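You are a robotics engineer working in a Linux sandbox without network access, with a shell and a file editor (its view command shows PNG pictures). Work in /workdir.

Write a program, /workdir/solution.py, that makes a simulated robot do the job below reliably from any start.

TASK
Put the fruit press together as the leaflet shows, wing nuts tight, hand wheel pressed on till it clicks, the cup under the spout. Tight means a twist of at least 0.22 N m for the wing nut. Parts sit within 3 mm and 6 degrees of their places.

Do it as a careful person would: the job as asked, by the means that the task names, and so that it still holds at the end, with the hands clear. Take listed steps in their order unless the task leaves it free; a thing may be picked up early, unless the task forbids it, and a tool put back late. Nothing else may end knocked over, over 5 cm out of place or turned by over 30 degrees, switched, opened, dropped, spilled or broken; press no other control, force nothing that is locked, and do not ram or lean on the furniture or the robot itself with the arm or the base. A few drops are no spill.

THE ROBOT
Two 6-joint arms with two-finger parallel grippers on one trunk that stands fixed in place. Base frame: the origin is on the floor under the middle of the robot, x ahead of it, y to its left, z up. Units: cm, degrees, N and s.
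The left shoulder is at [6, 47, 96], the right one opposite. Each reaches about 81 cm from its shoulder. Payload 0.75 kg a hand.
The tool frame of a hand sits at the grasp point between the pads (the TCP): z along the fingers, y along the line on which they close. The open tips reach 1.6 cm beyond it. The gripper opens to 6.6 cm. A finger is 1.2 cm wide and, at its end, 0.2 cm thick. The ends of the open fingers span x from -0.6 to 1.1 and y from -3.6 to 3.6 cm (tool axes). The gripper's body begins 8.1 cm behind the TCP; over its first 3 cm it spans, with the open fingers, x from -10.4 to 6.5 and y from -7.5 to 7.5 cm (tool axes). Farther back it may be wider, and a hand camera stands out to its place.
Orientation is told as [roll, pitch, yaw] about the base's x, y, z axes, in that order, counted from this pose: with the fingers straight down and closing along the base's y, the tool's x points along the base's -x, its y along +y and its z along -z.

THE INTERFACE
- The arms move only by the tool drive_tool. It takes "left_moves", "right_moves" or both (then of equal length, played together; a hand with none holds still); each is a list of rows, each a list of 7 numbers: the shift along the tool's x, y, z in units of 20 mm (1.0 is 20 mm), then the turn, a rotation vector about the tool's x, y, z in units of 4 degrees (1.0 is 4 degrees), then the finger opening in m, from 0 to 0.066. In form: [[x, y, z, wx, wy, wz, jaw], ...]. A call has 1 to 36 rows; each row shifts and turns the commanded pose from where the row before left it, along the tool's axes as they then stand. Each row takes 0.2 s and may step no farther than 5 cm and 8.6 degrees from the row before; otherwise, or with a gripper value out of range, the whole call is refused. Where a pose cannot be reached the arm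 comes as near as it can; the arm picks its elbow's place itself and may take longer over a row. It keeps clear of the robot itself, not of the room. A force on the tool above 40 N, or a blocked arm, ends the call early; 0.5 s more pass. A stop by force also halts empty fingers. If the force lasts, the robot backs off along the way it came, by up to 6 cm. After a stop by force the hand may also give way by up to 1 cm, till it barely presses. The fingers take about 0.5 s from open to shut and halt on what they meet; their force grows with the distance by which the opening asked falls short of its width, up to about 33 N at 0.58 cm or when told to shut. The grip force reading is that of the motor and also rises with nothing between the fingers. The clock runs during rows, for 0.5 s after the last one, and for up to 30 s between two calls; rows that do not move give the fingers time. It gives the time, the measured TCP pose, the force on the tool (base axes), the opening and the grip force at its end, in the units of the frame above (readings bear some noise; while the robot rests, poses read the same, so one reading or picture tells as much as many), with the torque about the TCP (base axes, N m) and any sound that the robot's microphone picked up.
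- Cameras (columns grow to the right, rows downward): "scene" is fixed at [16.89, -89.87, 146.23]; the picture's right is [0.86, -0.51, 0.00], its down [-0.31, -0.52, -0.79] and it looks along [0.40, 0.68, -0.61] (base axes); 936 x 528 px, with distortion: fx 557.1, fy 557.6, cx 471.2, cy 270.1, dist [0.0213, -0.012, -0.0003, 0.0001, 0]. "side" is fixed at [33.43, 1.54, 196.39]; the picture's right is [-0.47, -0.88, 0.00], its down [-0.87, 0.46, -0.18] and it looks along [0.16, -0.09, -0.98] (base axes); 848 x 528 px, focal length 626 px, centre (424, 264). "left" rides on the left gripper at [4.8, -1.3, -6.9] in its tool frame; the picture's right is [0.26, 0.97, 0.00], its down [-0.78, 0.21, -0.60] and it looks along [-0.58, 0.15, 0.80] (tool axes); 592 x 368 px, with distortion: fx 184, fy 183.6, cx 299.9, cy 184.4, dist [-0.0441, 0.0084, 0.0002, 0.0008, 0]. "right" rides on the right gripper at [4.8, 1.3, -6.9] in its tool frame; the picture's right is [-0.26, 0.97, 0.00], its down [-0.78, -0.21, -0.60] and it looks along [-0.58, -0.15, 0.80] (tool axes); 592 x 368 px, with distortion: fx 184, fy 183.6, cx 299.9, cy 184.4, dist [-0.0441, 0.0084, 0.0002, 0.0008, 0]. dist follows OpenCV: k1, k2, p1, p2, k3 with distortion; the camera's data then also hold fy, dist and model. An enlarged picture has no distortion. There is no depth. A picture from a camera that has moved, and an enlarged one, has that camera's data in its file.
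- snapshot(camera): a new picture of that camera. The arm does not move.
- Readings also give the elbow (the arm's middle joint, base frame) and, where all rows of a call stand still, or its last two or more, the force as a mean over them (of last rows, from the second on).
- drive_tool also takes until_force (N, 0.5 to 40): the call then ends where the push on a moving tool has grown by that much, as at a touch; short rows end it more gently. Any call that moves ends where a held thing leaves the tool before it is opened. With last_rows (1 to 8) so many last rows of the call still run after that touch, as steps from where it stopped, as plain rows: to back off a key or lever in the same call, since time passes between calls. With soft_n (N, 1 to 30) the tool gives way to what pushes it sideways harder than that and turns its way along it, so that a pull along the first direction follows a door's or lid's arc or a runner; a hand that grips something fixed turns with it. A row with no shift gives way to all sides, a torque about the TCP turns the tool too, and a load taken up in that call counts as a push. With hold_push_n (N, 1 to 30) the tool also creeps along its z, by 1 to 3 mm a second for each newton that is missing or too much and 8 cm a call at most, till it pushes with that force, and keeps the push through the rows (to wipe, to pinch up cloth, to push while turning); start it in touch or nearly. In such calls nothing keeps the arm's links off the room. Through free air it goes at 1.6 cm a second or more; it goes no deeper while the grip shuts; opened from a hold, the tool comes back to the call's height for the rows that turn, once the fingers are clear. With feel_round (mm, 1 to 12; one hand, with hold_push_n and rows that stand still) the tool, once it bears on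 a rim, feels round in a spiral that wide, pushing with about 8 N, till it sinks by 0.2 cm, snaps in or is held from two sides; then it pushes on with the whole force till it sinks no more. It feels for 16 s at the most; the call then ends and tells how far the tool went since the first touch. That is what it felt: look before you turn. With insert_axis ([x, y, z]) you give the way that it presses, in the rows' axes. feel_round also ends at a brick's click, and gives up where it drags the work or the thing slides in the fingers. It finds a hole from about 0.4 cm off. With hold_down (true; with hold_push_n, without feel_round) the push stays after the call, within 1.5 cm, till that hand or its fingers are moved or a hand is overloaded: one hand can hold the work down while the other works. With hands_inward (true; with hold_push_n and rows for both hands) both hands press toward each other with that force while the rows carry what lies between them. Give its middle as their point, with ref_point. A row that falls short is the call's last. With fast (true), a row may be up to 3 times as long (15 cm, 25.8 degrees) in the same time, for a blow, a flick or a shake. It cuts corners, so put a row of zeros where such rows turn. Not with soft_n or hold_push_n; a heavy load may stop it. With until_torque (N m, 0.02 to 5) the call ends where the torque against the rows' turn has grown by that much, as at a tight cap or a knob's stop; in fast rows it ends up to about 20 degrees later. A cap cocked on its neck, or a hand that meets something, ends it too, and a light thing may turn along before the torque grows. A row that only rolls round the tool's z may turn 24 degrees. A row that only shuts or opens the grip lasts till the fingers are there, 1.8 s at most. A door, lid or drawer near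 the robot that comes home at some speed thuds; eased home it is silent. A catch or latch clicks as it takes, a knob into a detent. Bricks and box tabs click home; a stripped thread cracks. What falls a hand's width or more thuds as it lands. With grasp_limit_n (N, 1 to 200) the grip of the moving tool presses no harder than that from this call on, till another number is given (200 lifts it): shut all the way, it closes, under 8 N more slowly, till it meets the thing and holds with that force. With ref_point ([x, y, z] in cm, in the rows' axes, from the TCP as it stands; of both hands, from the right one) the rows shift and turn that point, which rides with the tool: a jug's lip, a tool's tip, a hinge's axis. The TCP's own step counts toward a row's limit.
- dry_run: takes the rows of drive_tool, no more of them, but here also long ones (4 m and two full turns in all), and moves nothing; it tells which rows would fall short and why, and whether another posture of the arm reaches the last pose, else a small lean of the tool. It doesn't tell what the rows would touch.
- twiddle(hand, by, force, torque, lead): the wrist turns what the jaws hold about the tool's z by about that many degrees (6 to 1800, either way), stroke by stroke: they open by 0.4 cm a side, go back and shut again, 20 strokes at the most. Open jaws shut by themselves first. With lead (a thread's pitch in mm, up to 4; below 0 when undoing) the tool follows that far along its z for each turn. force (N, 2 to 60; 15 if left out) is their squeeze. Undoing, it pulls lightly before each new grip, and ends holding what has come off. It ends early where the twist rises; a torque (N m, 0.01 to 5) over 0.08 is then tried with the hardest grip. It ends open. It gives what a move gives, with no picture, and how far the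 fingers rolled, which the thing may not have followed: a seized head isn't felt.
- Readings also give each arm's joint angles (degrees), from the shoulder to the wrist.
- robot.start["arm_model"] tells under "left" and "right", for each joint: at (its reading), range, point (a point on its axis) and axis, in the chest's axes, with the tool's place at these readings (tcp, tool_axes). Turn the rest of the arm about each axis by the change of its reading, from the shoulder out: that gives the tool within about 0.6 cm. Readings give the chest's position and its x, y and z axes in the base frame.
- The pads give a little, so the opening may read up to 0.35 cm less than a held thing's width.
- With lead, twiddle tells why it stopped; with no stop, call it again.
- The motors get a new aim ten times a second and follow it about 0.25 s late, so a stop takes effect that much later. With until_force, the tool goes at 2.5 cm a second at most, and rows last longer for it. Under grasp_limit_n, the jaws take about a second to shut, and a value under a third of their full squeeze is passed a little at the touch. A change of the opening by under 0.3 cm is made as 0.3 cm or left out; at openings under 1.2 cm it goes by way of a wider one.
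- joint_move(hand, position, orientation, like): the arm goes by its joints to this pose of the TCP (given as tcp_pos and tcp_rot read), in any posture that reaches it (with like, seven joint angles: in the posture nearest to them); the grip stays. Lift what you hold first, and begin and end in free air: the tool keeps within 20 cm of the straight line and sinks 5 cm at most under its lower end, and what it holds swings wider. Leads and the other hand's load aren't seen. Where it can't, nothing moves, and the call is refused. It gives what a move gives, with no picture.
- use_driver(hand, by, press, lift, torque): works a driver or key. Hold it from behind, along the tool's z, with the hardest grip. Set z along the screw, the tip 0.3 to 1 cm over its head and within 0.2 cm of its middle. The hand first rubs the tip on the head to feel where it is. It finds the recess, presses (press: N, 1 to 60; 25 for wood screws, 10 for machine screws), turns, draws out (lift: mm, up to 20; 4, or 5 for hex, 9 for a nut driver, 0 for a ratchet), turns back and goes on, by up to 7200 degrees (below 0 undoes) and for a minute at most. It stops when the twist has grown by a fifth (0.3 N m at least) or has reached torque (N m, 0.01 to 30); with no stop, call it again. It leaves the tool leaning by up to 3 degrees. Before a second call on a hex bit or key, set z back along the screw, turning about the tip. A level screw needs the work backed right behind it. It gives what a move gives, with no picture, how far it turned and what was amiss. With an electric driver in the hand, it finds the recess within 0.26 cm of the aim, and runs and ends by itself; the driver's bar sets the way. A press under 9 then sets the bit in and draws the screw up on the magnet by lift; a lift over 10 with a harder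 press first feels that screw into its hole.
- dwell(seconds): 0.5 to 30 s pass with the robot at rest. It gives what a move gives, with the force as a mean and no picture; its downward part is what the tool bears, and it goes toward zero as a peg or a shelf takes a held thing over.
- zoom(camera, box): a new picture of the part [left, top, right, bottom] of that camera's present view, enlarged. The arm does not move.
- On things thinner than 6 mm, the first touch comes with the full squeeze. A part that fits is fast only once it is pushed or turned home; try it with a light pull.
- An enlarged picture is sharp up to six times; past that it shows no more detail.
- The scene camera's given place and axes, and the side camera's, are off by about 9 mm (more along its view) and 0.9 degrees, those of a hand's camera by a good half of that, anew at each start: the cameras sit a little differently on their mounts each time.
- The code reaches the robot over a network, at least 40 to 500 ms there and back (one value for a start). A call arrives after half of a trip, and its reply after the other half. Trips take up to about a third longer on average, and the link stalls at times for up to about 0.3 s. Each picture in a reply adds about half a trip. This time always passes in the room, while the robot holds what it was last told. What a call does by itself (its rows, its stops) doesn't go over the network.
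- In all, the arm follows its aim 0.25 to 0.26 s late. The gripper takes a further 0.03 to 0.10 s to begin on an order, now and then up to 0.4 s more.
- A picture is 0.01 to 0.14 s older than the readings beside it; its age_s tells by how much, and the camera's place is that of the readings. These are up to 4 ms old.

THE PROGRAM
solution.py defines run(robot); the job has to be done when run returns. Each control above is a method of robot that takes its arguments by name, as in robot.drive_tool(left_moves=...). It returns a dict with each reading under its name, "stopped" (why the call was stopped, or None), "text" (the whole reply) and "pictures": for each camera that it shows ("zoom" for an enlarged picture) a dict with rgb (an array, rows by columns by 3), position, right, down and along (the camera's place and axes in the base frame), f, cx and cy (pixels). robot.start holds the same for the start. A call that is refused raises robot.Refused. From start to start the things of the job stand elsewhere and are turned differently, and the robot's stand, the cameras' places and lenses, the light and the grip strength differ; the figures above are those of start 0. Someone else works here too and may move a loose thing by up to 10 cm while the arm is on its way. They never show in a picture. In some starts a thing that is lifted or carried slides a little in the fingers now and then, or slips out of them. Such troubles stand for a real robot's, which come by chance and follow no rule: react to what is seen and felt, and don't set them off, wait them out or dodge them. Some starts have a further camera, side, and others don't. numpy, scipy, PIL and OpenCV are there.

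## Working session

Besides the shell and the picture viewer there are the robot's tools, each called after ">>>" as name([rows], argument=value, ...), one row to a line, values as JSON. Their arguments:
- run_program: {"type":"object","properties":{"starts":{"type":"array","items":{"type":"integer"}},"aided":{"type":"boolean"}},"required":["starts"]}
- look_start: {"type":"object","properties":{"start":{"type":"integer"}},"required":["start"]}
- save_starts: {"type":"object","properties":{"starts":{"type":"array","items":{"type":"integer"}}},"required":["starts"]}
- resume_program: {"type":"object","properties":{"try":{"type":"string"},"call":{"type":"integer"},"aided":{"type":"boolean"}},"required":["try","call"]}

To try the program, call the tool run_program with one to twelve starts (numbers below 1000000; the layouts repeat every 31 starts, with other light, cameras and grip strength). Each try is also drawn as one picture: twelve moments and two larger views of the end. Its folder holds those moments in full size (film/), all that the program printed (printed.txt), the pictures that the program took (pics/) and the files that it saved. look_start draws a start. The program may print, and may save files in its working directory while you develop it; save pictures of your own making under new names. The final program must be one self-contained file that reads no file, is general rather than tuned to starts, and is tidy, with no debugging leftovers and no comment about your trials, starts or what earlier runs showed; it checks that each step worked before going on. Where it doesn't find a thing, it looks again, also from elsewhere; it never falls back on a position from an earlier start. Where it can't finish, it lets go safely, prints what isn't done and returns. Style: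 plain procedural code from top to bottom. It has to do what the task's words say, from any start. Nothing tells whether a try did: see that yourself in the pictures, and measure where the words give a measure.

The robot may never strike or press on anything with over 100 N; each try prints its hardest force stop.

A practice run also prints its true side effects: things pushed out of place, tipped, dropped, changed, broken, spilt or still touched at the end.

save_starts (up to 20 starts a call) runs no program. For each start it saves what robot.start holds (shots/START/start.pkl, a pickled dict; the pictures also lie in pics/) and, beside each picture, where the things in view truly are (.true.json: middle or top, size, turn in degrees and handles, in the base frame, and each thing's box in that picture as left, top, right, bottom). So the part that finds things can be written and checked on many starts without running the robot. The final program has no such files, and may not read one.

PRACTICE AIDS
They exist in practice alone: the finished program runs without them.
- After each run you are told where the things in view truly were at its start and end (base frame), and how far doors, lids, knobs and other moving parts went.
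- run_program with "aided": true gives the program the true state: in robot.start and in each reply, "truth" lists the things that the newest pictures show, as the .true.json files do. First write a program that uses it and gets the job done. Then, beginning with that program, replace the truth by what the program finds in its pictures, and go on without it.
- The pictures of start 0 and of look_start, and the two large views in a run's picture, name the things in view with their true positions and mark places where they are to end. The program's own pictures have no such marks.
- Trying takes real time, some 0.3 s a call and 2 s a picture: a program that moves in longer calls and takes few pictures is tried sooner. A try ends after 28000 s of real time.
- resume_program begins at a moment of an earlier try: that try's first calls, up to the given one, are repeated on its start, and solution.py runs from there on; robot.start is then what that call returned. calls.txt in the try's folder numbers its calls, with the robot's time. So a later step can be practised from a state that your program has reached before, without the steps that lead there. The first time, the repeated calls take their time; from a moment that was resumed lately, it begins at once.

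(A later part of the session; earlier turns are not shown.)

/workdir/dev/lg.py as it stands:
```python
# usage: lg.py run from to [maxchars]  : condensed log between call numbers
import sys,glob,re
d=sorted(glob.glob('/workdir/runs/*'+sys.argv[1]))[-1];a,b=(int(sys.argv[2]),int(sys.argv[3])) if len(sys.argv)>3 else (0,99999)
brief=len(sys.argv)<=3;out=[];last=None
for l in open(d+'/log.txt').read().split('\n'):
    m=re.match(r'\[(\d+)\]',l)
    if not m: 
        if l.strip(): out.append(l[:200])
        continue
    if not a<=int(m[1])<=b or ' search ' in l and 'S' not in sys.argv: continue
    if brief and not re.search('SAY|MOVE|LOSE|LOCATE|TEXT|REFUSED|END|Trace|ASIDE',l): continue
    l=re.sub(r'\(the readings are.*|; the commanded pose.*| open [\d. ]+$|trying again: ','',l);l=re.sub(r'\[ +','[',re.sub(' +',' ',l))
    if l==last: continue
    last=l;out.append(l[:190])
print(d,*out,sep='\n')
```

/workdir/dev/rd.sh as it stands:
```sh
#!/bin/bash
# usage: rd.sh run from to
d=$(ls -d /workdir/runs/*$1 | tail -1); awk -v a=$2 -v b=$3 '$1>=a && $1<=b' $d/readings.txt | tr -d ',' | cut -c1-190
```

View /workdir/pics/tmp.jpg

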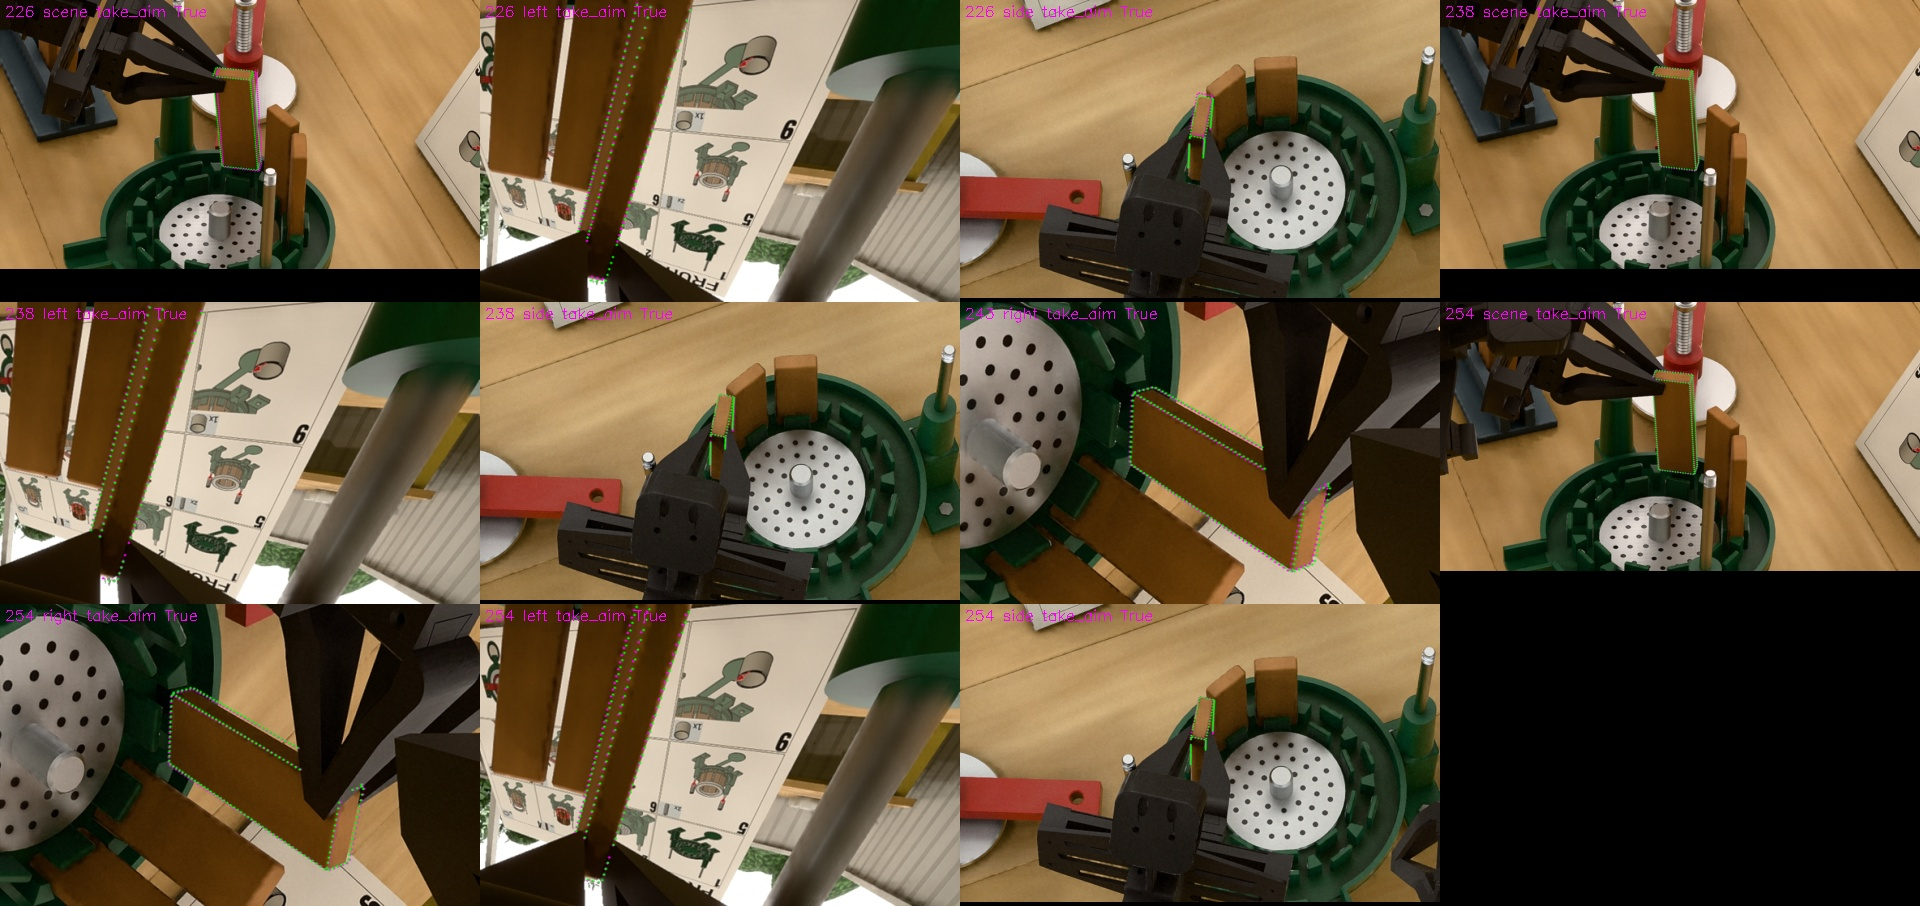

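```bash
cd /workdir/dev; python lg.py 051_start100 90 1035 | grep -E "peck|lower|MOVE" | cut -c1-80 | tr '\n' ';' | cut -c1-4200; echo; grep "lower<" ../runs/051_start100/readings.txt | tr -d , | awk '{$3="";print}' | cut -c1-130 | head -24; python lg.py 051_start81 120 242 | grep -E "peck|lower|MOVE|inspect|held"
```

```text
[94] MOVE stave left 82w cost 16.4 [60.36 48.78] direct idx 1;[122] peck True [0.17 -0.2 -1.62];[124] lower True [0.15 -0.17 -0.01] [-6.9, 5.4, 5.5];[134] MOVE stave left 74w cost 12.4 [60.49 43.58] direct idx 25;[163] peck False [0.01 0.05 -1.86];[176] peck True [0.03 -0.14 -1.5 ];[177] lower False [-0.21 -0.02 -1.51] [-7.0, 5.9, 7.2];[192] peck True [0.04 -0.17 -1.43];[194] lower True [-0.31 -0.02 -0.72] [-4.9, 3.5, 7.0];[204] MOVE stave left 74 cost 16.8 [60.62 38.38] direct idx 35;[234] peck False [-0.03 -0.06 -1.82];[250] peck True [-0.1 -0.17 -1.6 ];[251] lower False [-0.23 0.01 -1.64] [-9.2, 5.6, 7.3];[267] peck False [0.08 0.13 -2.02];[284] peck False [0.02 0.18 -2.01];[301] peck False [-0.12 0.12 -1.92];[319] peck True [0.26 0.05 -0.96];[321] lower True [0.12 0.17 0.11] [-11.0, -1.3, 7.7];[327] MOVE stave left 74 cost 16.8 [60.61 38.39] direct idx 35;[359] peck True [-0.23 -0.03 -1.64];[360] lower False [-0.31 0.02 -1.67] [-3.4, 3.4, 7.1];[371] peck True [-0.13 -0.09 -1.51];[372] lower False [-0.38 0.09 -1.56] [-7.6, 6.9, 5.4];[382] peck True [-0. -0.15 -1.51];[383] lower False [-0.24 -0.02 -1.49] [-6.3, 4.2, 4.7];[400] peck False [0.2 0.09 -1.7 ];[416] peck False [0.14 0.22 -1.99];[433] peck False [-0.01 -0.02 -1.63];[448] peck True [0.17 -0.02 -1.07];[450] lower True [0.11 0.09 -0.15] [-10.0, -1.9, 7.5];[456] MOVE stave left 74 cost 16.8 [60.65 38.37] direct idx 35;[487] peck False [-0.05 -0.03 -1.75];[500] peck True [-0.16 0.04 -1.61];[501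] lower False [-0.34 0.14 -1.65] [-5.7, 3.4, 8.2];[516] peck True [-0.2 -0.09 -1.6 ];[517] lower False [-0.35 -0.01 -1.62] [-1.6, 2.4, 5.3];[535] peck False [0.23 0.34 -1.72];[548] peck False [0.16 -0.11 -1.77];[564] peck False [-0.08 -0.12 -1.59];[579] peck True [0.23 -0.08 -1.09];[581] lower True [0.03 0.02 -0.21] [-11.3, -1.0, 7.3];[591] MOVE stave left 74 cost 16.8 [60.68 38.37] direct idx 35;[618] peck True [-0.04 -0.06 -1.47];[619] lower False [-0.21 0.02 -1.48] [-8.1, 5.9, 7.3];[632] peck True [-0.02 -0.1 -1.44];[633] lower False [-0.17 -0.01 -1.46] [-5.6, 3.7, 5.4];[643] peck True [0. -0.09 -1.63];[644] lower False [-0.15 -0.04 -1.48] [-8.9, 5.6, 6.5];[656] peck True [-0.15 -0.03 -1.44];[657] lower False [-0.27 0.08 -1.44] [-3.9, 3.2, 6.0];[671] peck True [0.09 -0.23 -1.38];[672] lower False [-0.02 -0.18 -1.4 ] [-8.1, 5.7, 7.0];[692] peck False [-0.01 -0.06 -1.61];[710] peck True [0.36 -0.01 -1.01];[712] lower True [0.28 0.13 -0.27] [-10.7, -1.0, 9.6];[722] MOVE stave left 74 cost 16.8 [60.7 38.38] direct idx 35;[752] peck False [-0.01 -0.11 -1.74];[769] peck False [-0.03 -0.05 -1.8 ];[787] peck False [0.1 -0.08 -1.87];[805] peck False [0.2 0.23 -1.88];[820] peck False [0.11 -0.06 -1.91];[847] peck False [-0.06 -0.07 -1.88];[870] peck False [0.01 0.07 -1.91];[888] peck False [-0.19 -0.16 -1.85];[906] peck False [0.15 0.04 -1.88];[920] peck False [0.27 0.02 -1.85];[929] lower True [-0.22 0.17 0.01] [-5.5, -0.1, 4.8];[935] MOVE stave left 74 cost 15.4 [71.91 44. ] direct idx 35;[963] peck True [-0.12 -0.01 -1.64];[964] lower False [-0.26 0.13 -1.65] [-3.0, 2.6, 5.7];[975] peck True [-0.1 -0.05 -1.65];[976] lower False [-0.23 0.01 -1.58] [-8.1, 4.5, 6.8];[989] peck True [0. -0.07 -1.66];[990] lower False [-0.11 -0.01 -1.54] [-6.6, 4.4, 5.0];[1006] peck False [0.2 0.24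 -1.99];[1017] peck True [-0.04 -0.04 -1.47];[1018] lower False [-0.27 0.07 -1.41] [-9.2, 6.6, 5.0];[1030] lower True [-0.21 -0.09 0.05] [-6.4, 1.1, 5.0];

83 160.7  l [65.08 5.49 83.38] [-1.6 -48.2 -9.8] F [1.2 -0.8 2.0] [0.05 0.11 0.0] 1.46
84 161.9  l [65.17 5.33 82.74] [-1.6 -48.7 -10.0] F [-10.6 9.5 3.0] [0.02 0.02 -0.04] 1.46
123 252.2  l [69.65 7.15 88.92] [-7.6 -79.4 -3.9] F [-5.5 6.2 4.1] [0.1 -0.11 0.06] 2.75
124 253.5  l [69.69 7.13 88.3] [-6.4 -79.6 -5.3] F [-6.9 5.4 5.5] [0.12 0.11 -0.05] 2.75
177 339.6  l [69.01 3.51 89.8] [11.0 -77.8 -30.9] F [-7.0 5.9 7.2] [0.2 0.11 0.03] 2.69
193 366.5  l [68.92 3.55 89.37] [8.7 -75.5 -28.9] F [-6.2 6.2 6.3] [0.2 0.13 0.1] 2.69
194 367.8  l [69.08 3.51 89.03] [8.6 -76.3 -28.5] F [-4.9 3.5 7.0] [0.13 0.15 0.07] 2.69
251 467.4  l [66.2 10.73 89.73] [8.9 -77.4 -41.6] F [-9.2 5.6 7.3] [0.23 0.11 0.05] 0.88
320 587.1  l [60.23 40.46 84.37] [-7.7 -71.7 -82.0] F [-8.4 -1.5 2.1] [0.09 0.09 -0.02] 0.88
321 588.2  l [60.33 40.47 83.85] [-7.4 -72.0 -82.6] F [-11.0 -1.3 7.7] [0.07 0.2 0.01] 0.88
360 660.1  l [65.71 10.92 89.65] [16.3 -79.2 -46.7] F [-3.4 3.4 7.1] [0.05 0.1 -0.01] 0.88
372 677.4  l [65.82 10.89 89.59] [15.7 -79.9 -46.5] F [-7.6 6.9 5.4] [0.13 0.11 -0.01] 0.88
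383 691.9  l [65.67 10.93 89.5] [19.5 -80.7 -50.7] F [-6.3 4.2 4.7] [0.16 0.09 0.01] 0.88
449 798.3  l [60.17 41.39 83.91] [-23.8 -80.0 -64.9] F [-7.3 -2.0 3.6] [-0.03 0.0 0.03] 0.88
450 799.4  l [60.27 41.35 83.58] [-24.5 -80.8 -64.1] F [-10.0 -1.9 7.5] [0.13 0.27 -0.04] 0.88
501 891.3  l [65.95 10.71 89.9] [12.0 -76.2 -43.2] F [-5.7 3.4 8.2] [0.23 0.06 -0.02] 0.88
517 917.9  l [65.98 10.79 89.9] [12.8 -76.5 -44.2] F [-1.6 2.4 5.3] [0.11 0.22 -0.01] 0.88
580 1017.2  l [60.17 41.22 84.24] [-16.8 -74.3 -72.3] F [-9.2 -1.9 2.9] [0.08 0.05 -0.1] 0.88
581 1018.2  l [60.26 41.21 83.89] [-16.0 -74.4 -73.3] F [-11.3 -1.0 7.3] [-0.05 0.2 0.04] 0.88
619 1077.4  l [65.86 10.84 89.43] [17.3 -79.5 -48.6] F [-8.1 5.9 7.3] [0.12 0.15 -0.07] 0.88
633 1099.1  l [65.77 10.86 89.41] [19.3 -80.1 -50.5] F [-5.6 3.7 5.4] [0.21 0.11 -0.15] 0.88
644 1113.7  l [65.8 10.9 89.45] [17.6 -80.2 -49.0] F [-8.9 5.6 6.5] [0.21 0.03 -0.06] 0.88
657 1128.4  l [65.89 10.74 89.4] [20.5 -80.2 -52.4] F [-3.9 3.2 6.0] [0.25 0.08 -0.03] 0.88
672 1152.7  l [65.67 10.98 89.34] [20.4 -80.9 -52.1] F [-8.1 5.7 7.0] [0.12 0.16 -0.02] 0.88
[120] MOVE stave left 74w cost 29.5 [56.73 38.99] direct idx 111
[132] held 2.79 [0.03 -0.06 0.04 0.06 -0.13 -0.37]
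[150] peck True [0.17 -0.02 -0.65]
[154] lower True [-0.37 0.12 -0.25] [-3.8, 3.6, 7.8]
[162] inspect stave [5.37 1.78 5.47] lean 0.6 err[0.04 0.06 -0.13] tilt 0/1
[183] MOVE stave right 66w cost 29.9 [58.95 -44.41] direct idx 107
[195] held 2.79 [-0.07 0.14 -0.14 -0.29 0.02 0.15]
[213] peck False [-0.06 -0.05 -1.29]
[227] peck True [0.16 -0.02 -0.44]
[228] lower True [-0.02 -0.07 -0.27] [-3.3, -2.4, 2.7]
[236] inspect stave [5.38 -1.59 6.49] lean 10.3 err[0.02 0.05 -0.18] tilt 10/10
[242] inspect stave [5.48 -1.69 6.43] lean 9.9 err[0.1 0.01 -0.24] tilt 10/10
```

```bash
cd /workdir/dev; for s in 66 73 83 78 75 103; do python lg.py 051_start$s | grep -v "MOVE stave.*direct" | grep -v REFUSED | grep -v "refused\|another posture" | cut -c1-150 | head -32; done
```

```text
/workdir/runs/051_start66
[49] MOVE strainer left 50 cost 5.1 [34.69 36.41] direct idx 28
[299] MOVE stave left 0 cost 6.4 [46.22 18.04] relay [34.84 16. ] idx 0
[483] LOSE stave [45.29 26.66 74.88]
[483] SAY the fingers missed the stave
[488] LOCATE stave True [45.25 28.11 75.41]
[582] MOVE hoop right 0 cost 5.4 [58.79 -34.61] direct idx 6
[617] MOVE sleeve left 33 cost 1.7 [35.81 -3.11] direct idx 26
[651] MOVE sleeve right 0 cost 0.7 [32.58 -37.91] direct idx 17
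[687] MOVE yoke left 66 cost 2.5 [59.74 12.81] direct idx 1
[727] MOVE nut right 100w cost 10.2 [31.35 -20.91] relay [31.97 -1.84] idx 0
[757] MOVE nut left 110w cost 4.4 [32.3 -1.5] direct idx 4
[934] MOVE nut right 80w^ cost 4.6 [32.02 -10.85] direct idx 17
[974] TEXT drive_tool None right hand out of reach, approached as far as the arm can: row 20 (row 20: the arm can't take that pose from this posture; 
[1032] TEXT drive_tool stopped in row 5 (right hand): the held thing left the tool
[1044] TEXT drive_tool stopped in row 1 (right hand): the held thing left the tool
[1088] TEXT drive_tool stopped in row 2 (right hand): the force on the tool passed its limit at 60 N 
[1095] MOVE wheel right 33 cost 1.3 [32.58 -46.75] direct idx 3
[1132] TEXT drive_tool None heard: snap
[1142] MOVE cup right 24w cost 1.6 [40.82 4.08] direct idx 1
[1191] END real 3614 cpu 450
/workdir/runs/051_start73
[50] MOVE strainer left 33 cost 1.2 [32.6 50.63] direct idx 29
[481] MOVE hoop right 0 cost 5.5 [49.35 -24.68] direct idx 9
[521] MOVE sleeve left 12 cost 0.9 [51.46 46.57] direct idx 26
[556] MOVE sleeve right 24 cost 2.1 [51.67 -9.15] direct idx 4
[605] MOVE yoke left 42 cost 1.9 [55.36 31.09] direct idx 1
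[644] MOVE nut left 100w cost 5.4 [28.11 18.14] direct idx 4
[769] TEXT drive_tool stopped in row 1 (left hand): the held thing left the tool
[815] MOVE nut right 80w cost 3.6 [25.56 -28.57] direct idx 10
[830] TEXT drive_tool stopped in row 1 (right hand): the force on the tool passed its limit at 40 N 
[869] TEXT drive_tool stopped in row 1 (right hand): the held thing left the tool
[985] MOVE wheel left 33 cost 1.9 [26.71 -7.79] direct idx 2
[1025] TEXT drive_tool None heard: snap
[1035] MOVE cup left 33w cost 5.6 [36.87 8.96] direct idx 3
[1071] SAY the cup sits askew
[1073] MOVE cup right 24w cost 2.5 [32.94 0.43] direct idx 1
[1130] END real 3718 cpu 215
/workdir/runs/051_start83
[46] MOVE strainer left 50 cost 3.5 [27.41 27.01] direct idx 29
[502] SAY the stave did not go in
[502] PUT ASIDE
[583] MOVE hoop right 0 cost 4.5 [61.26 -44.03] direct idx 6
[617] MOVE sleeve right 24 cost 1.2 [61.41 -18.41] direct idx 4
[649] MOVE sleeve right 33 cost 1.7 [31.91 17.37] direct idx 4
[682] MOVE yoke left 42 cost 2.1 [58.51 28.14] direct idx 1
[721] MOVE nut right 80w cost 8.4 [54.66 -22.72] direct idx 11
[851] TEXT drive_tool stopped in row 5 (left hand): the held thing left the tool
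[854] TEXT drive_tool stopped in row 5 (left hand): the force on the tool passed its limit at 40 N 
[867] TEXT drive_tool stopped in row 1 (left hand): the held thing left the tool
[878] TEXT drive_tool stopped in row 1 (left hand): the held thing left the tool
[901] MOVE nut right 90 cost 15.1 [38.8 2.13] relay [56.78 -44.69] idx 0
[941] MOVE nut right 90w cost 4.7 [57.04 -44.69] direct idx 17
[1013] TEXT drive_tool stopped in row 1 (right hand): the held thing left the tool
[1109] MOVE wheel right 12^ cost 1.2 [28.69 -51.51] direct idx 0
[1148] TEXT drive_tool None heard: snap
[1157] MOVE cup right 24w cost 3.0 [37.78 -24.23] direct idx 0
[1191] SAY the cup sits askew
[1193] MOVE cup left 24w cost 4.3 [32.59 -10.18] direct idx 27
[1229] END real 3802 cpu 312
/workdir/runs/051_start78
[47] MOVE strainer left 42 cost 1.3 [39.5 48.19] direct idx 29
[224] TEXT drive_tool stopped in row 6 (right hand): the force on the tool passed its limit at 40 N 
[224] SAY the arm met something on its way
[277] SAY the stave sits askew
[574] MOVE hoop right 24 cost 5.1 [71.28 -33.05] direct idx 3
[611] MOVE sleeve left 24 cost 1.2 [37.87 4.98] direct idx 26
[648] MOVE sleeve right 24 cost 1.2 [30.68 14.13] direct idx 3
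[686] MOVE yoke left 42 cost 2.0 [58.28 21.26] direct idx 1
[694] LOSE yoke [58.28 21.26 74.05]
[694] SAY the yoke is not where it was
[701] LOCATE yoke True [60.59 15.23 74. ]
[701] MOVE yoke left 42 cost 1.8 [60.59 15.23] direct idx 1
[739] MOVE nut right 90w cost 9.7 [27.48 -10.48] relay [31.77 3.84] idx 0
[771] MOVE nut left 100w cost 4.1 [31.87 3.5 ] direct idx 5
[858] TEXT drive_tool stopped in row 3 (left hand): the held thing left the tool
[951] MOVE nut left 118w^ cost 12.0 [43.91 5.51] relay [34.35 5.15] idx 0
[983] MOVE nut right 139w cost 9.4 [34.55 5.63] relay [53.77 -44.16] idx 0
[1014] MOVE nut right 90w cost 4.8 [53.75 -44.14] direct idx 17
[1016] TEXT drive_tool None right hand out of reach, approached as far as the arm can: row 9 (row 9: the arm can't take that pose from this posture; s
[1018] MOVE nut right 90w cost 4.8 [53.75 -44.14] direct idx 17
[1020] MOVE nut right 90w cost 4.8 [53.75 -44.14] direct idx 17
[1022] MOVE nut right 90w cost 4.8 [53.75 -44.14] direct idx 17
[1024] MOVE nut right 90w cost 4.8 [53.75 -44.14] direct idx 17
[1026] MOVE nut right 90w cost 4.8 [53.75 -44.14] direct idx 17
[1028] MOVE nut right 90w cost 4.8 [53.75 -44.14] direct idx 17
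[1028] SAY giving up: the nut could not be put in its place; not done: the right wing nut, the hand wheel, the cup
[1028] END real 3006 cpu 321
/workdir/runs/051_start75
[52] MOVE nut right 80w cost 10.2 [50.55 -13.24] relay [36.1 -7.55] idx 0
[56] SAY the nut has shifted
[58] MOVE sleeve right 45 cost 12.5 [66.43 -6.37] relay [38.91 12. ] idx 7
[93] MOVE strainer left 42 cost 1.4 [42.47 50.05] direct idx 29
[209] TEXT drive_tool None right hand out of reach, approached as far as the arm can: row 12 (row 12: the arm can't take that pose from this posture; 
[209] PUT ASIDE
[242] SAY giving up: the stave could not be put in its place; not done: the staves, the hoop, the left sleeve, the right sleeve, the yoke, the left wi
[243] END real 1384 cpu 298
/workdir/runs/051_start103
[53] MOVE sleeve left 54 cost 19.4 [67.35 5.51] relay [37.48 14. ] idx 26
[86] MOVE strainer left 42 cost 1.4 [37.91 37.66] direct idx 29
[293] SAY the stave did not go in
[293] PUT ASIDE
[752] MOVE hoop right 40 cost 7.7 [73.22 -29.27] direct idx 15
[794] MOVE sleeve left 33 cost 1.5 [69.11 23.6 ] direct idx 27
[830] MOVE sleeve right 33 cost 1.4 [37.57 13.95] direct idx 3
[866] MOVE yoke left 42 cost 1.6 [67.65 42.55] direct idx 1
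[907] MOVE nut left 50w^ cost 7.0 [45.88 16.59] direct idx 9
[933] PUT ASIDE
[936] TEXT drive_tool None left hand out of reach, approached as far as the arm can: row 32 (row 32: the arm can't take that pose from this posture; s
[938] PUT ASIDE
[941] PUT ASIDE
[944] PUT ASIDE
[947] PUT ASIDE
[950] PUT ASIDE
[953] SAY giving up: the nut could not be put in its place; not done: the left wing nut, the right wing nut, the hand wheel, the cup
[953] PUT ASIDE
[958] TEXT drive_tool None left hand out of reach, approached as far as the arm can: row 3 (row 3: the arm is stretched; short by 2.3 cm and 1.0 degre
[958] END real 2922 cpu 347
```

```bash
cd /workdir/dev; ./rd.sh 051_start66 1076 1091 | cut -c1-160; grep swings ../runs/051_start66/log.txt | cut -c1-50,1500-; echo; ./rd.sh 051_start83 849 856 | cut -c1-160; echo; python lg.py 051_start73 815 834; ./rd.sh 051_start73 824 832 | cut -c1-160
```

```text
1076 1929.4 swing<tighten<fasten<run r [51.79 -19.92 94.73] [-68.8 -85.7 85.0] F [-5.8 -6.1 2.8] [-0.05 0.03 0.09] 1.05 
1077 1931.5 swing<tighten<fasten<run r [51.83 -20.12 94.66] [-66.9 -86.0 63.4] F [-7.1 -6.7 3.6] [-0.09 0.0 0.15] 1.05 
1078 1933.1 swing<tighten<fasten<run r [51.8 -20.42 94.65] [-67.8 -85.6 44.7] F [-7.8 -8.5 2.4] [0.03 0.11 0.17] 1.05 
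1079 1934.2 set_jaws<tighten<fasten<run<main r [51.56 -20.05 95.15] [-72.6 -86.5 49.4] F [-7.2 -2.4 4.9] [0.21 0.28 0.44] 5.13 
1080 1938.7 swing<tighten<fasten<run r [51.27 -19.66 95.12] [-89.2 -85.4 -175.5] F [-5.8 -0.3 0.7] [-0.01 -0.1 -0.1] 5.24 
1081 1941.6 shut<tighten<fasten<run<main r [51.23 -19.65 95.13] [-87.6 -85.6 -176.6] F [-5.7 -0.9 2.5] [0.02 0.05 -0.13] 3.09 
1082 1943.6 swing<tighten<fasten<run r [51.29 -19.32 94.95] [-81.1 -85.7 156.3] F [7.9 5.9 -3.2] [0.08 -0.07 0.13] 1.5 
1083 1945.2 swing<tighten<fasten<run r [51.65 -19.49 94.81] [-73.9 -85.7 129.0] F [13.5 6.0 -4.6] [-0.01 -0.23 0.13] 1.09 
1084 1946.8 swing<tighten<fasten<run r [51.74 -19.71 94.67] [-66.4 -85.8 102.3] F [6.4 2.8 -0.5] [-0.03 -0.13 0.08] 1.05 
1085 1948.5 swing<tighten<fasten<run r [51.76 -19.91 94.56] [-65.7 -85.8 81.9] F [-5.2 -3.9 1.6] [-0.02 -0.2 0.08] 1.05 
1086 1950.0 swing<tighten<fasten<run r [51.79 -20.13 94.51] [-63.2 -85.8 59.9] F [-6.2 -5.9 2.6] [-0.06 0.2 0.14] 1.05 
1087 1951.6 swing<tighten<fasten<run r [51.74 -20.36 94.51] [-64.3 -85.5 41.5] F [-11.0 -15.2 5.7] [0.37 1.3 2.76] 1.05 
1088 1952.5 set_jaws<tighten<fasten<run<main r [51.11 -20.96 94.74] [-63.5 -86.0 39.1] F [0.5 -0.7 0.9] [0.05 -0.1 -0.25] 2.65 stopped in row 2 (right hand): th
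1089 1955.0 glide<run_back<tighten<fasten<run r [47.35 -19.27 94.47] [-66.3 -85.7 41.4] F [4.0 4.1 -4.2] [-0.03 0.05 0.15] 5.24 
1090 1956.0 rest<run_back<tighten<fasten<run r [47.41 -19.32 94.5] [-66.5 -85.8 41.5] F [-3.6 -2.8 1.0] [0.01 -0.01 -0.09] 5.24 
[932]   swings 197:-0.11o 176:0.09o 154:0.04o 133:
[1093]   swings 277:-0.14o 257:0.07o 237:0.07o 217

849 1647.4 set_jaws<tighten<fasten<run<main l [44.0 -0.82 95.27] [-84.0 -85.9 -34.0] F [0.2 -1.0 -0.5] [-0.09 -0.01 -0.01] 5.24 
850 1652.4 swing<tighten<fasten<run l [45.04 0.66 95.23] [-83.4 -87.8 100.4] F [-2.8 9.3 1.7] [-0.1 -0.04 -0.07] 5.24 
851 1655.6 shut<tighten<fasten<run<main l [45.68 0.76 95.16] [-78.5 -87.6 95.7] F [2.3 -2.8 0.1] [-0.11 -0.08 0.15] 1.08 stopped in row 5 (left hand): the held 
852 1657.3 shut<tighten<fasten<run<main l [45.68 0.75 95.16] [-78.2 -87.6 95.4] F [3.5 -5.0 -0.6] [-0.08 -0.01 0.15] 1.07 
853 1659.0 swing<tighten<fasten<run l [45.84 0.43 95.37] [-88.6 -87.4 85.1] F [19.0 -25.8 -15.1] [-0.26 -0.23 0.43] 1.07 
854 1660.7 swing<tighten<fasten<run l [45.93 0.08 95.49] [-83.5 -87.2 65.0] F [4.9 -4.3 -2.0] [-0.06 -0.04 -0.04] 1.08 stopped in row 5 (left hand): the force o
855 1662.1 set_jaws<tighten<fasten<run<main l [45.85 0.43 96.56] [-109.3 -86.9 91.6] F [4.1 -6.9 -3.2] [0.07 0.12 -0.01] 5.19 
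856 1664.2 swing<tighten<fasten<run l [44.94 0.94 96.92] [-103.0 -85.8 121.0] F [-2.9 9.4 1.8] [-0.08 -0.05 -0.06] 5.19 

/workdir/runs/051_start73
[815] MOVE nut right 80w cost 3.6 [25.56 -28.57] direct idx 10
[822] nut pose [25.56 -28.57 74.87] lean 90 roll 0 yaw 82
[826] nut pose [25.56 -28.57 74.87] lean 90 roll 0 yaw 82
[830] TEXT drive_tool stopped in row 1 (right hand): the force on the tool passed its limit at 40 N 
[830] held 3.48 [0.03 0.16 -0.25 -0.09 -0.52 -0.44]
824 1791.3 run_up<settle<grasp<carry<install r [28.38 -28.83 78.45] [-0.2 9.7 -1.8] F [0.5 -0.2 1.5] [-0.06 0.05 -0.01] 4.81 
825 1794.0 run_up<settle<grasp<carry<install r [27.89 -29.09 78.51] [-0.4 10.4 -2.0] F [0.5 0.3 3.0] [-0.05 0.07 -0.02] 4.81 
827 1796.8 glide<grasp<carry<install<fasten r [27.41 -29.0 76.86] [-0.2 10.3 -1.9] F [1.5 -0.1 2.5] [-0.09 0.03 -0.01] 4.81 
828 1799.5 run_up<settle<grasp<carry<install r [27.27 -28.95 75.89] [-0.4 10.0 -1.5] F [0.9 -0.5 1.5] [-0.05 0.06 -0.01] 4.81 
829 1800.8 glide<grasp<carry<install<fasten r [27.27 -28.95 75.6] [-0.3 10.3 -1.7] F [-7.4 -2.3 20.8] [-0.5 0.0 -0.09] 4.84 
830 1802.0 shut<grasp<carry<install<fasten r [27.31 -29.27 75.62] [-0.5 10.8 -2.1] F [-0.8 -1.2 3.9] [0.13 -0.07 -0.03] 3.48 stopped in row 1 (right hand): the 
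831 1804.6 draw_out<carry<install<fasten<run r [27.39 -29.29 79.32] [-0.2 10.2 -1.4] F [-0.2 0.7 -4.1] [0.06 -0.04 0.02] 3.48 
```

```bash
cd /workdir/dev; python lg.py 051_start78 205 280 | cut -c1-130; ./rd.sh 051_start78 218 225 | cut -c1-160; python lg.py 051_start73 1035 1075| cut -c1-130;  python lg.py 051_start83 1170 1229| cut -c1-130;
```

```text
/workdir/runs/051_start78
[209] peck False [0.14 -0.03 -2.08]
[217] seat look True scene right left side doubt [0. 0.01 0. ] err[-0. -0.04 0.07] tilt 2/2
[219] peck True [-0.07 0.04 -1.31]
[221] lower True [-0.28 -0.17 -0.19] [0.2, 0.6, 11.4]
[224] TEXT drive_tool stopped in row 6 (right hand): the force on the tool passed its limit at 40 N 
[224] SAY the arm met something on its way
[228] inspect stave [3.29 -4.55 5.68] lean 0.4 err[-0.03 -0.03 0.08] tilt 0/0
[228] == CHECKPOINT 6 install real 1020 cpu 147 mem 336
[233] misfit scene rack 350 q0.19 s1.6 [0.02 -0.01 -0. 0.03 -0.02 -0.01]
[233] misfit left rack 350 q0.19 s0.8 [0. 0.01 -0.02 0.05 0. 0. ]
[233] misfit side rack 310 q0.25 s1.3 [-0.02 -0. 0.01 0.01 0.02 0.01]
[233] inspect rack [-9.11 -18.98 -0.06] lean 0.2 
[233] MOVE stave right 33w^ cost 9.0 [44.08 -33.96] direct idx 79
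[247] held 2.69 [-0.14 -0.07 -0.08 -0.11 -0.36 0.04]
[254] seat look True right doubt [-0.49 -0.71 -0.09] err[0.07 0.01 0.29] tilt 7/9
[260] seat look True scene right side doubt [-0. -0.01 0. ] err[-0.01 -0.01 0.12] tilt 7/7
[262] peck True [-0.12 0. -0.51]
[265] lower True [-0.49 -0.49 -0.28] [2.2, 2.3, 9.3]
[272] misfit side stave 182 q0.37 s1.0 [0. 0. 0. 0.08 0.08 -0. ]
[272] inspect stave [3.35 4.39 5.81] lean 8.5 err[0.07 -0. -0.74] tilt 9/9
[277] misfit right stave 177 q0.40 s5.2 [-0.19 -0.75 0.66 2.06 -0.45 -0.72]
[277] misfit side stave 182 q0.43 s4.2 [-0.1 -0.59 0.44 0.43 -0.46 -2.05]
[277] inspect stave [3.36 4.38 6.49] lean 8.6 err[0.02 -0.03 -0.06] tilt 9/9
[277] SAY the stave sits askew
[279] MOVE stave right 33w cost 7.7 [53.48 -0.54] direct idx 13
218 413.8 run_up<settle<thread_in<deliver<carry<install r [52.06 -9.94 91.55] [-1.0 -19.5 37.4] F [1.1 0.4 1.9] [-0.04 0.09 0.03] 0.9 
219 416.2 run_up<peck<thread_in<deliver<carry r [52.24 -9.94 90.56] [-1.1 -19.4 37.9] F [0.5 0.0 1.4] [-0.05 0.09 0.05] 0.9 
220 417.2 glide<lower<thread_in<deliver<carry r [52.27 -9.92 90.13] [-0.9 -19.5 37.4] F [0.6 0.7 3.7] [-0.4 0.32 0.15] 0.9 
221 418.3 glide<lower<thread_in<deliver<carry r [52.34 -9.84 89.43] [-0.9 -20.2 37.3] F [0.2 0.6 11.4] [-0.21 0.23 0.02] 0.9 
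222 419.3 rest<let_go<deliver<carry<install r [52.32 -9.85 89.45] [-0.9 -20.1 37.3] F [-3.4 -2.9 -0.8] [0.08 -0.08 0.02] 0.9 
223 420.6 set_jaws<let_go<deliver<carry<install r [52.31 -9.87 89.46] [-0.9 -20.0 37.3] F [-1.6 -2.3 -1.2] [0.0 0.0 0.0] 1.47 
224 422.3 glide<run_back<let_go<deliver<carry<install r [52.3 -9.86 89.51] [-1.0 -20.3 37.6] F [0.2 -0.7 -1.1] [0.03 0.04 0.05] 1.5 stopped in row 6 (right hand
/workdir/runs/051_start73
[1035] MOVE cup left 33w cost 5.6 [36.87 8.96] direct idx 3
[1046] held 5.19 [0.01 -0.03 0.01 -0.13 0.25 0.02]
[1052] seat look True left doubt [-0.02 -0.1 0. ] err[-0.02 -0.04 0.14] tilt 1/1
[1057] seat look True left side doubt [-0.01 -0.01 0. ] err[0.01 -0.02 0.12] tilt 0/0
[1061] peck True [-0.03 -0.07 -0.11]
[1067] inspect cup [-12.23 0.18 0.25] lean 2.4 err[0.12 -0.06 -0.01] tilt 0/2
[1071] inspect cup [-12.4 0.34 0.25] lean 0.7 err[0. 0.02 -0.01] tilt 0/1
[1071] SAY the cup sits askew
[1073] MOVE cup right 24w cost 2.5 [32.94 0.43] direct idx 1
/workdir/runs/051_start83
[1173] seat look True right doubt [-0.01 -0.1 -0. ] err[-0.02 0.03 0.09] tilt 1/1
[1178] seat look True right doubt [-0.02 0. 0.01] err[0.02 -0. 0.01] tilt 0/1
[1182] peck True [0.02 0.02 -0.09]
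[1187] inspect cup [-12.2 -0.41 0.21] lean 0.7 err[0.18 -0.02 -0.05] tilt 0/1
[1191] inspect cup [-12.28 -0.44 0.24] lean 0.3 err[0.11 -0.05 -0.02] tilt 0/0
[1191] SAY the cup sits askew
[1193] MOVE cup left 24w cost 4.3 [32.59 -10.18] direct idx 27
[1204] held 5.08 [0.02 0.06 0.01 -0.08 0.14 -0.08]
[1210] seat look True left doubt [0.01 0.1 -0. ] err[0.04 -0.01 0.08] tilt 1/0
[1215] seat look True scene left doubt [-0.01 0.01 0. ] err[-0.01 -0.02 0.09] tilt 0/0
[1220] peck True [-0.05 0.04 -0.13]
[1227] inspect cup [-12.2 -0.02 0.31] lean 0.5 err[-0.01 -0.01 0.05] tilt 0/0
[1227] == CHECKPOINT 23 install real 3795 cpu 311 mem 335
[1229] END real 3802 cpu 312
```

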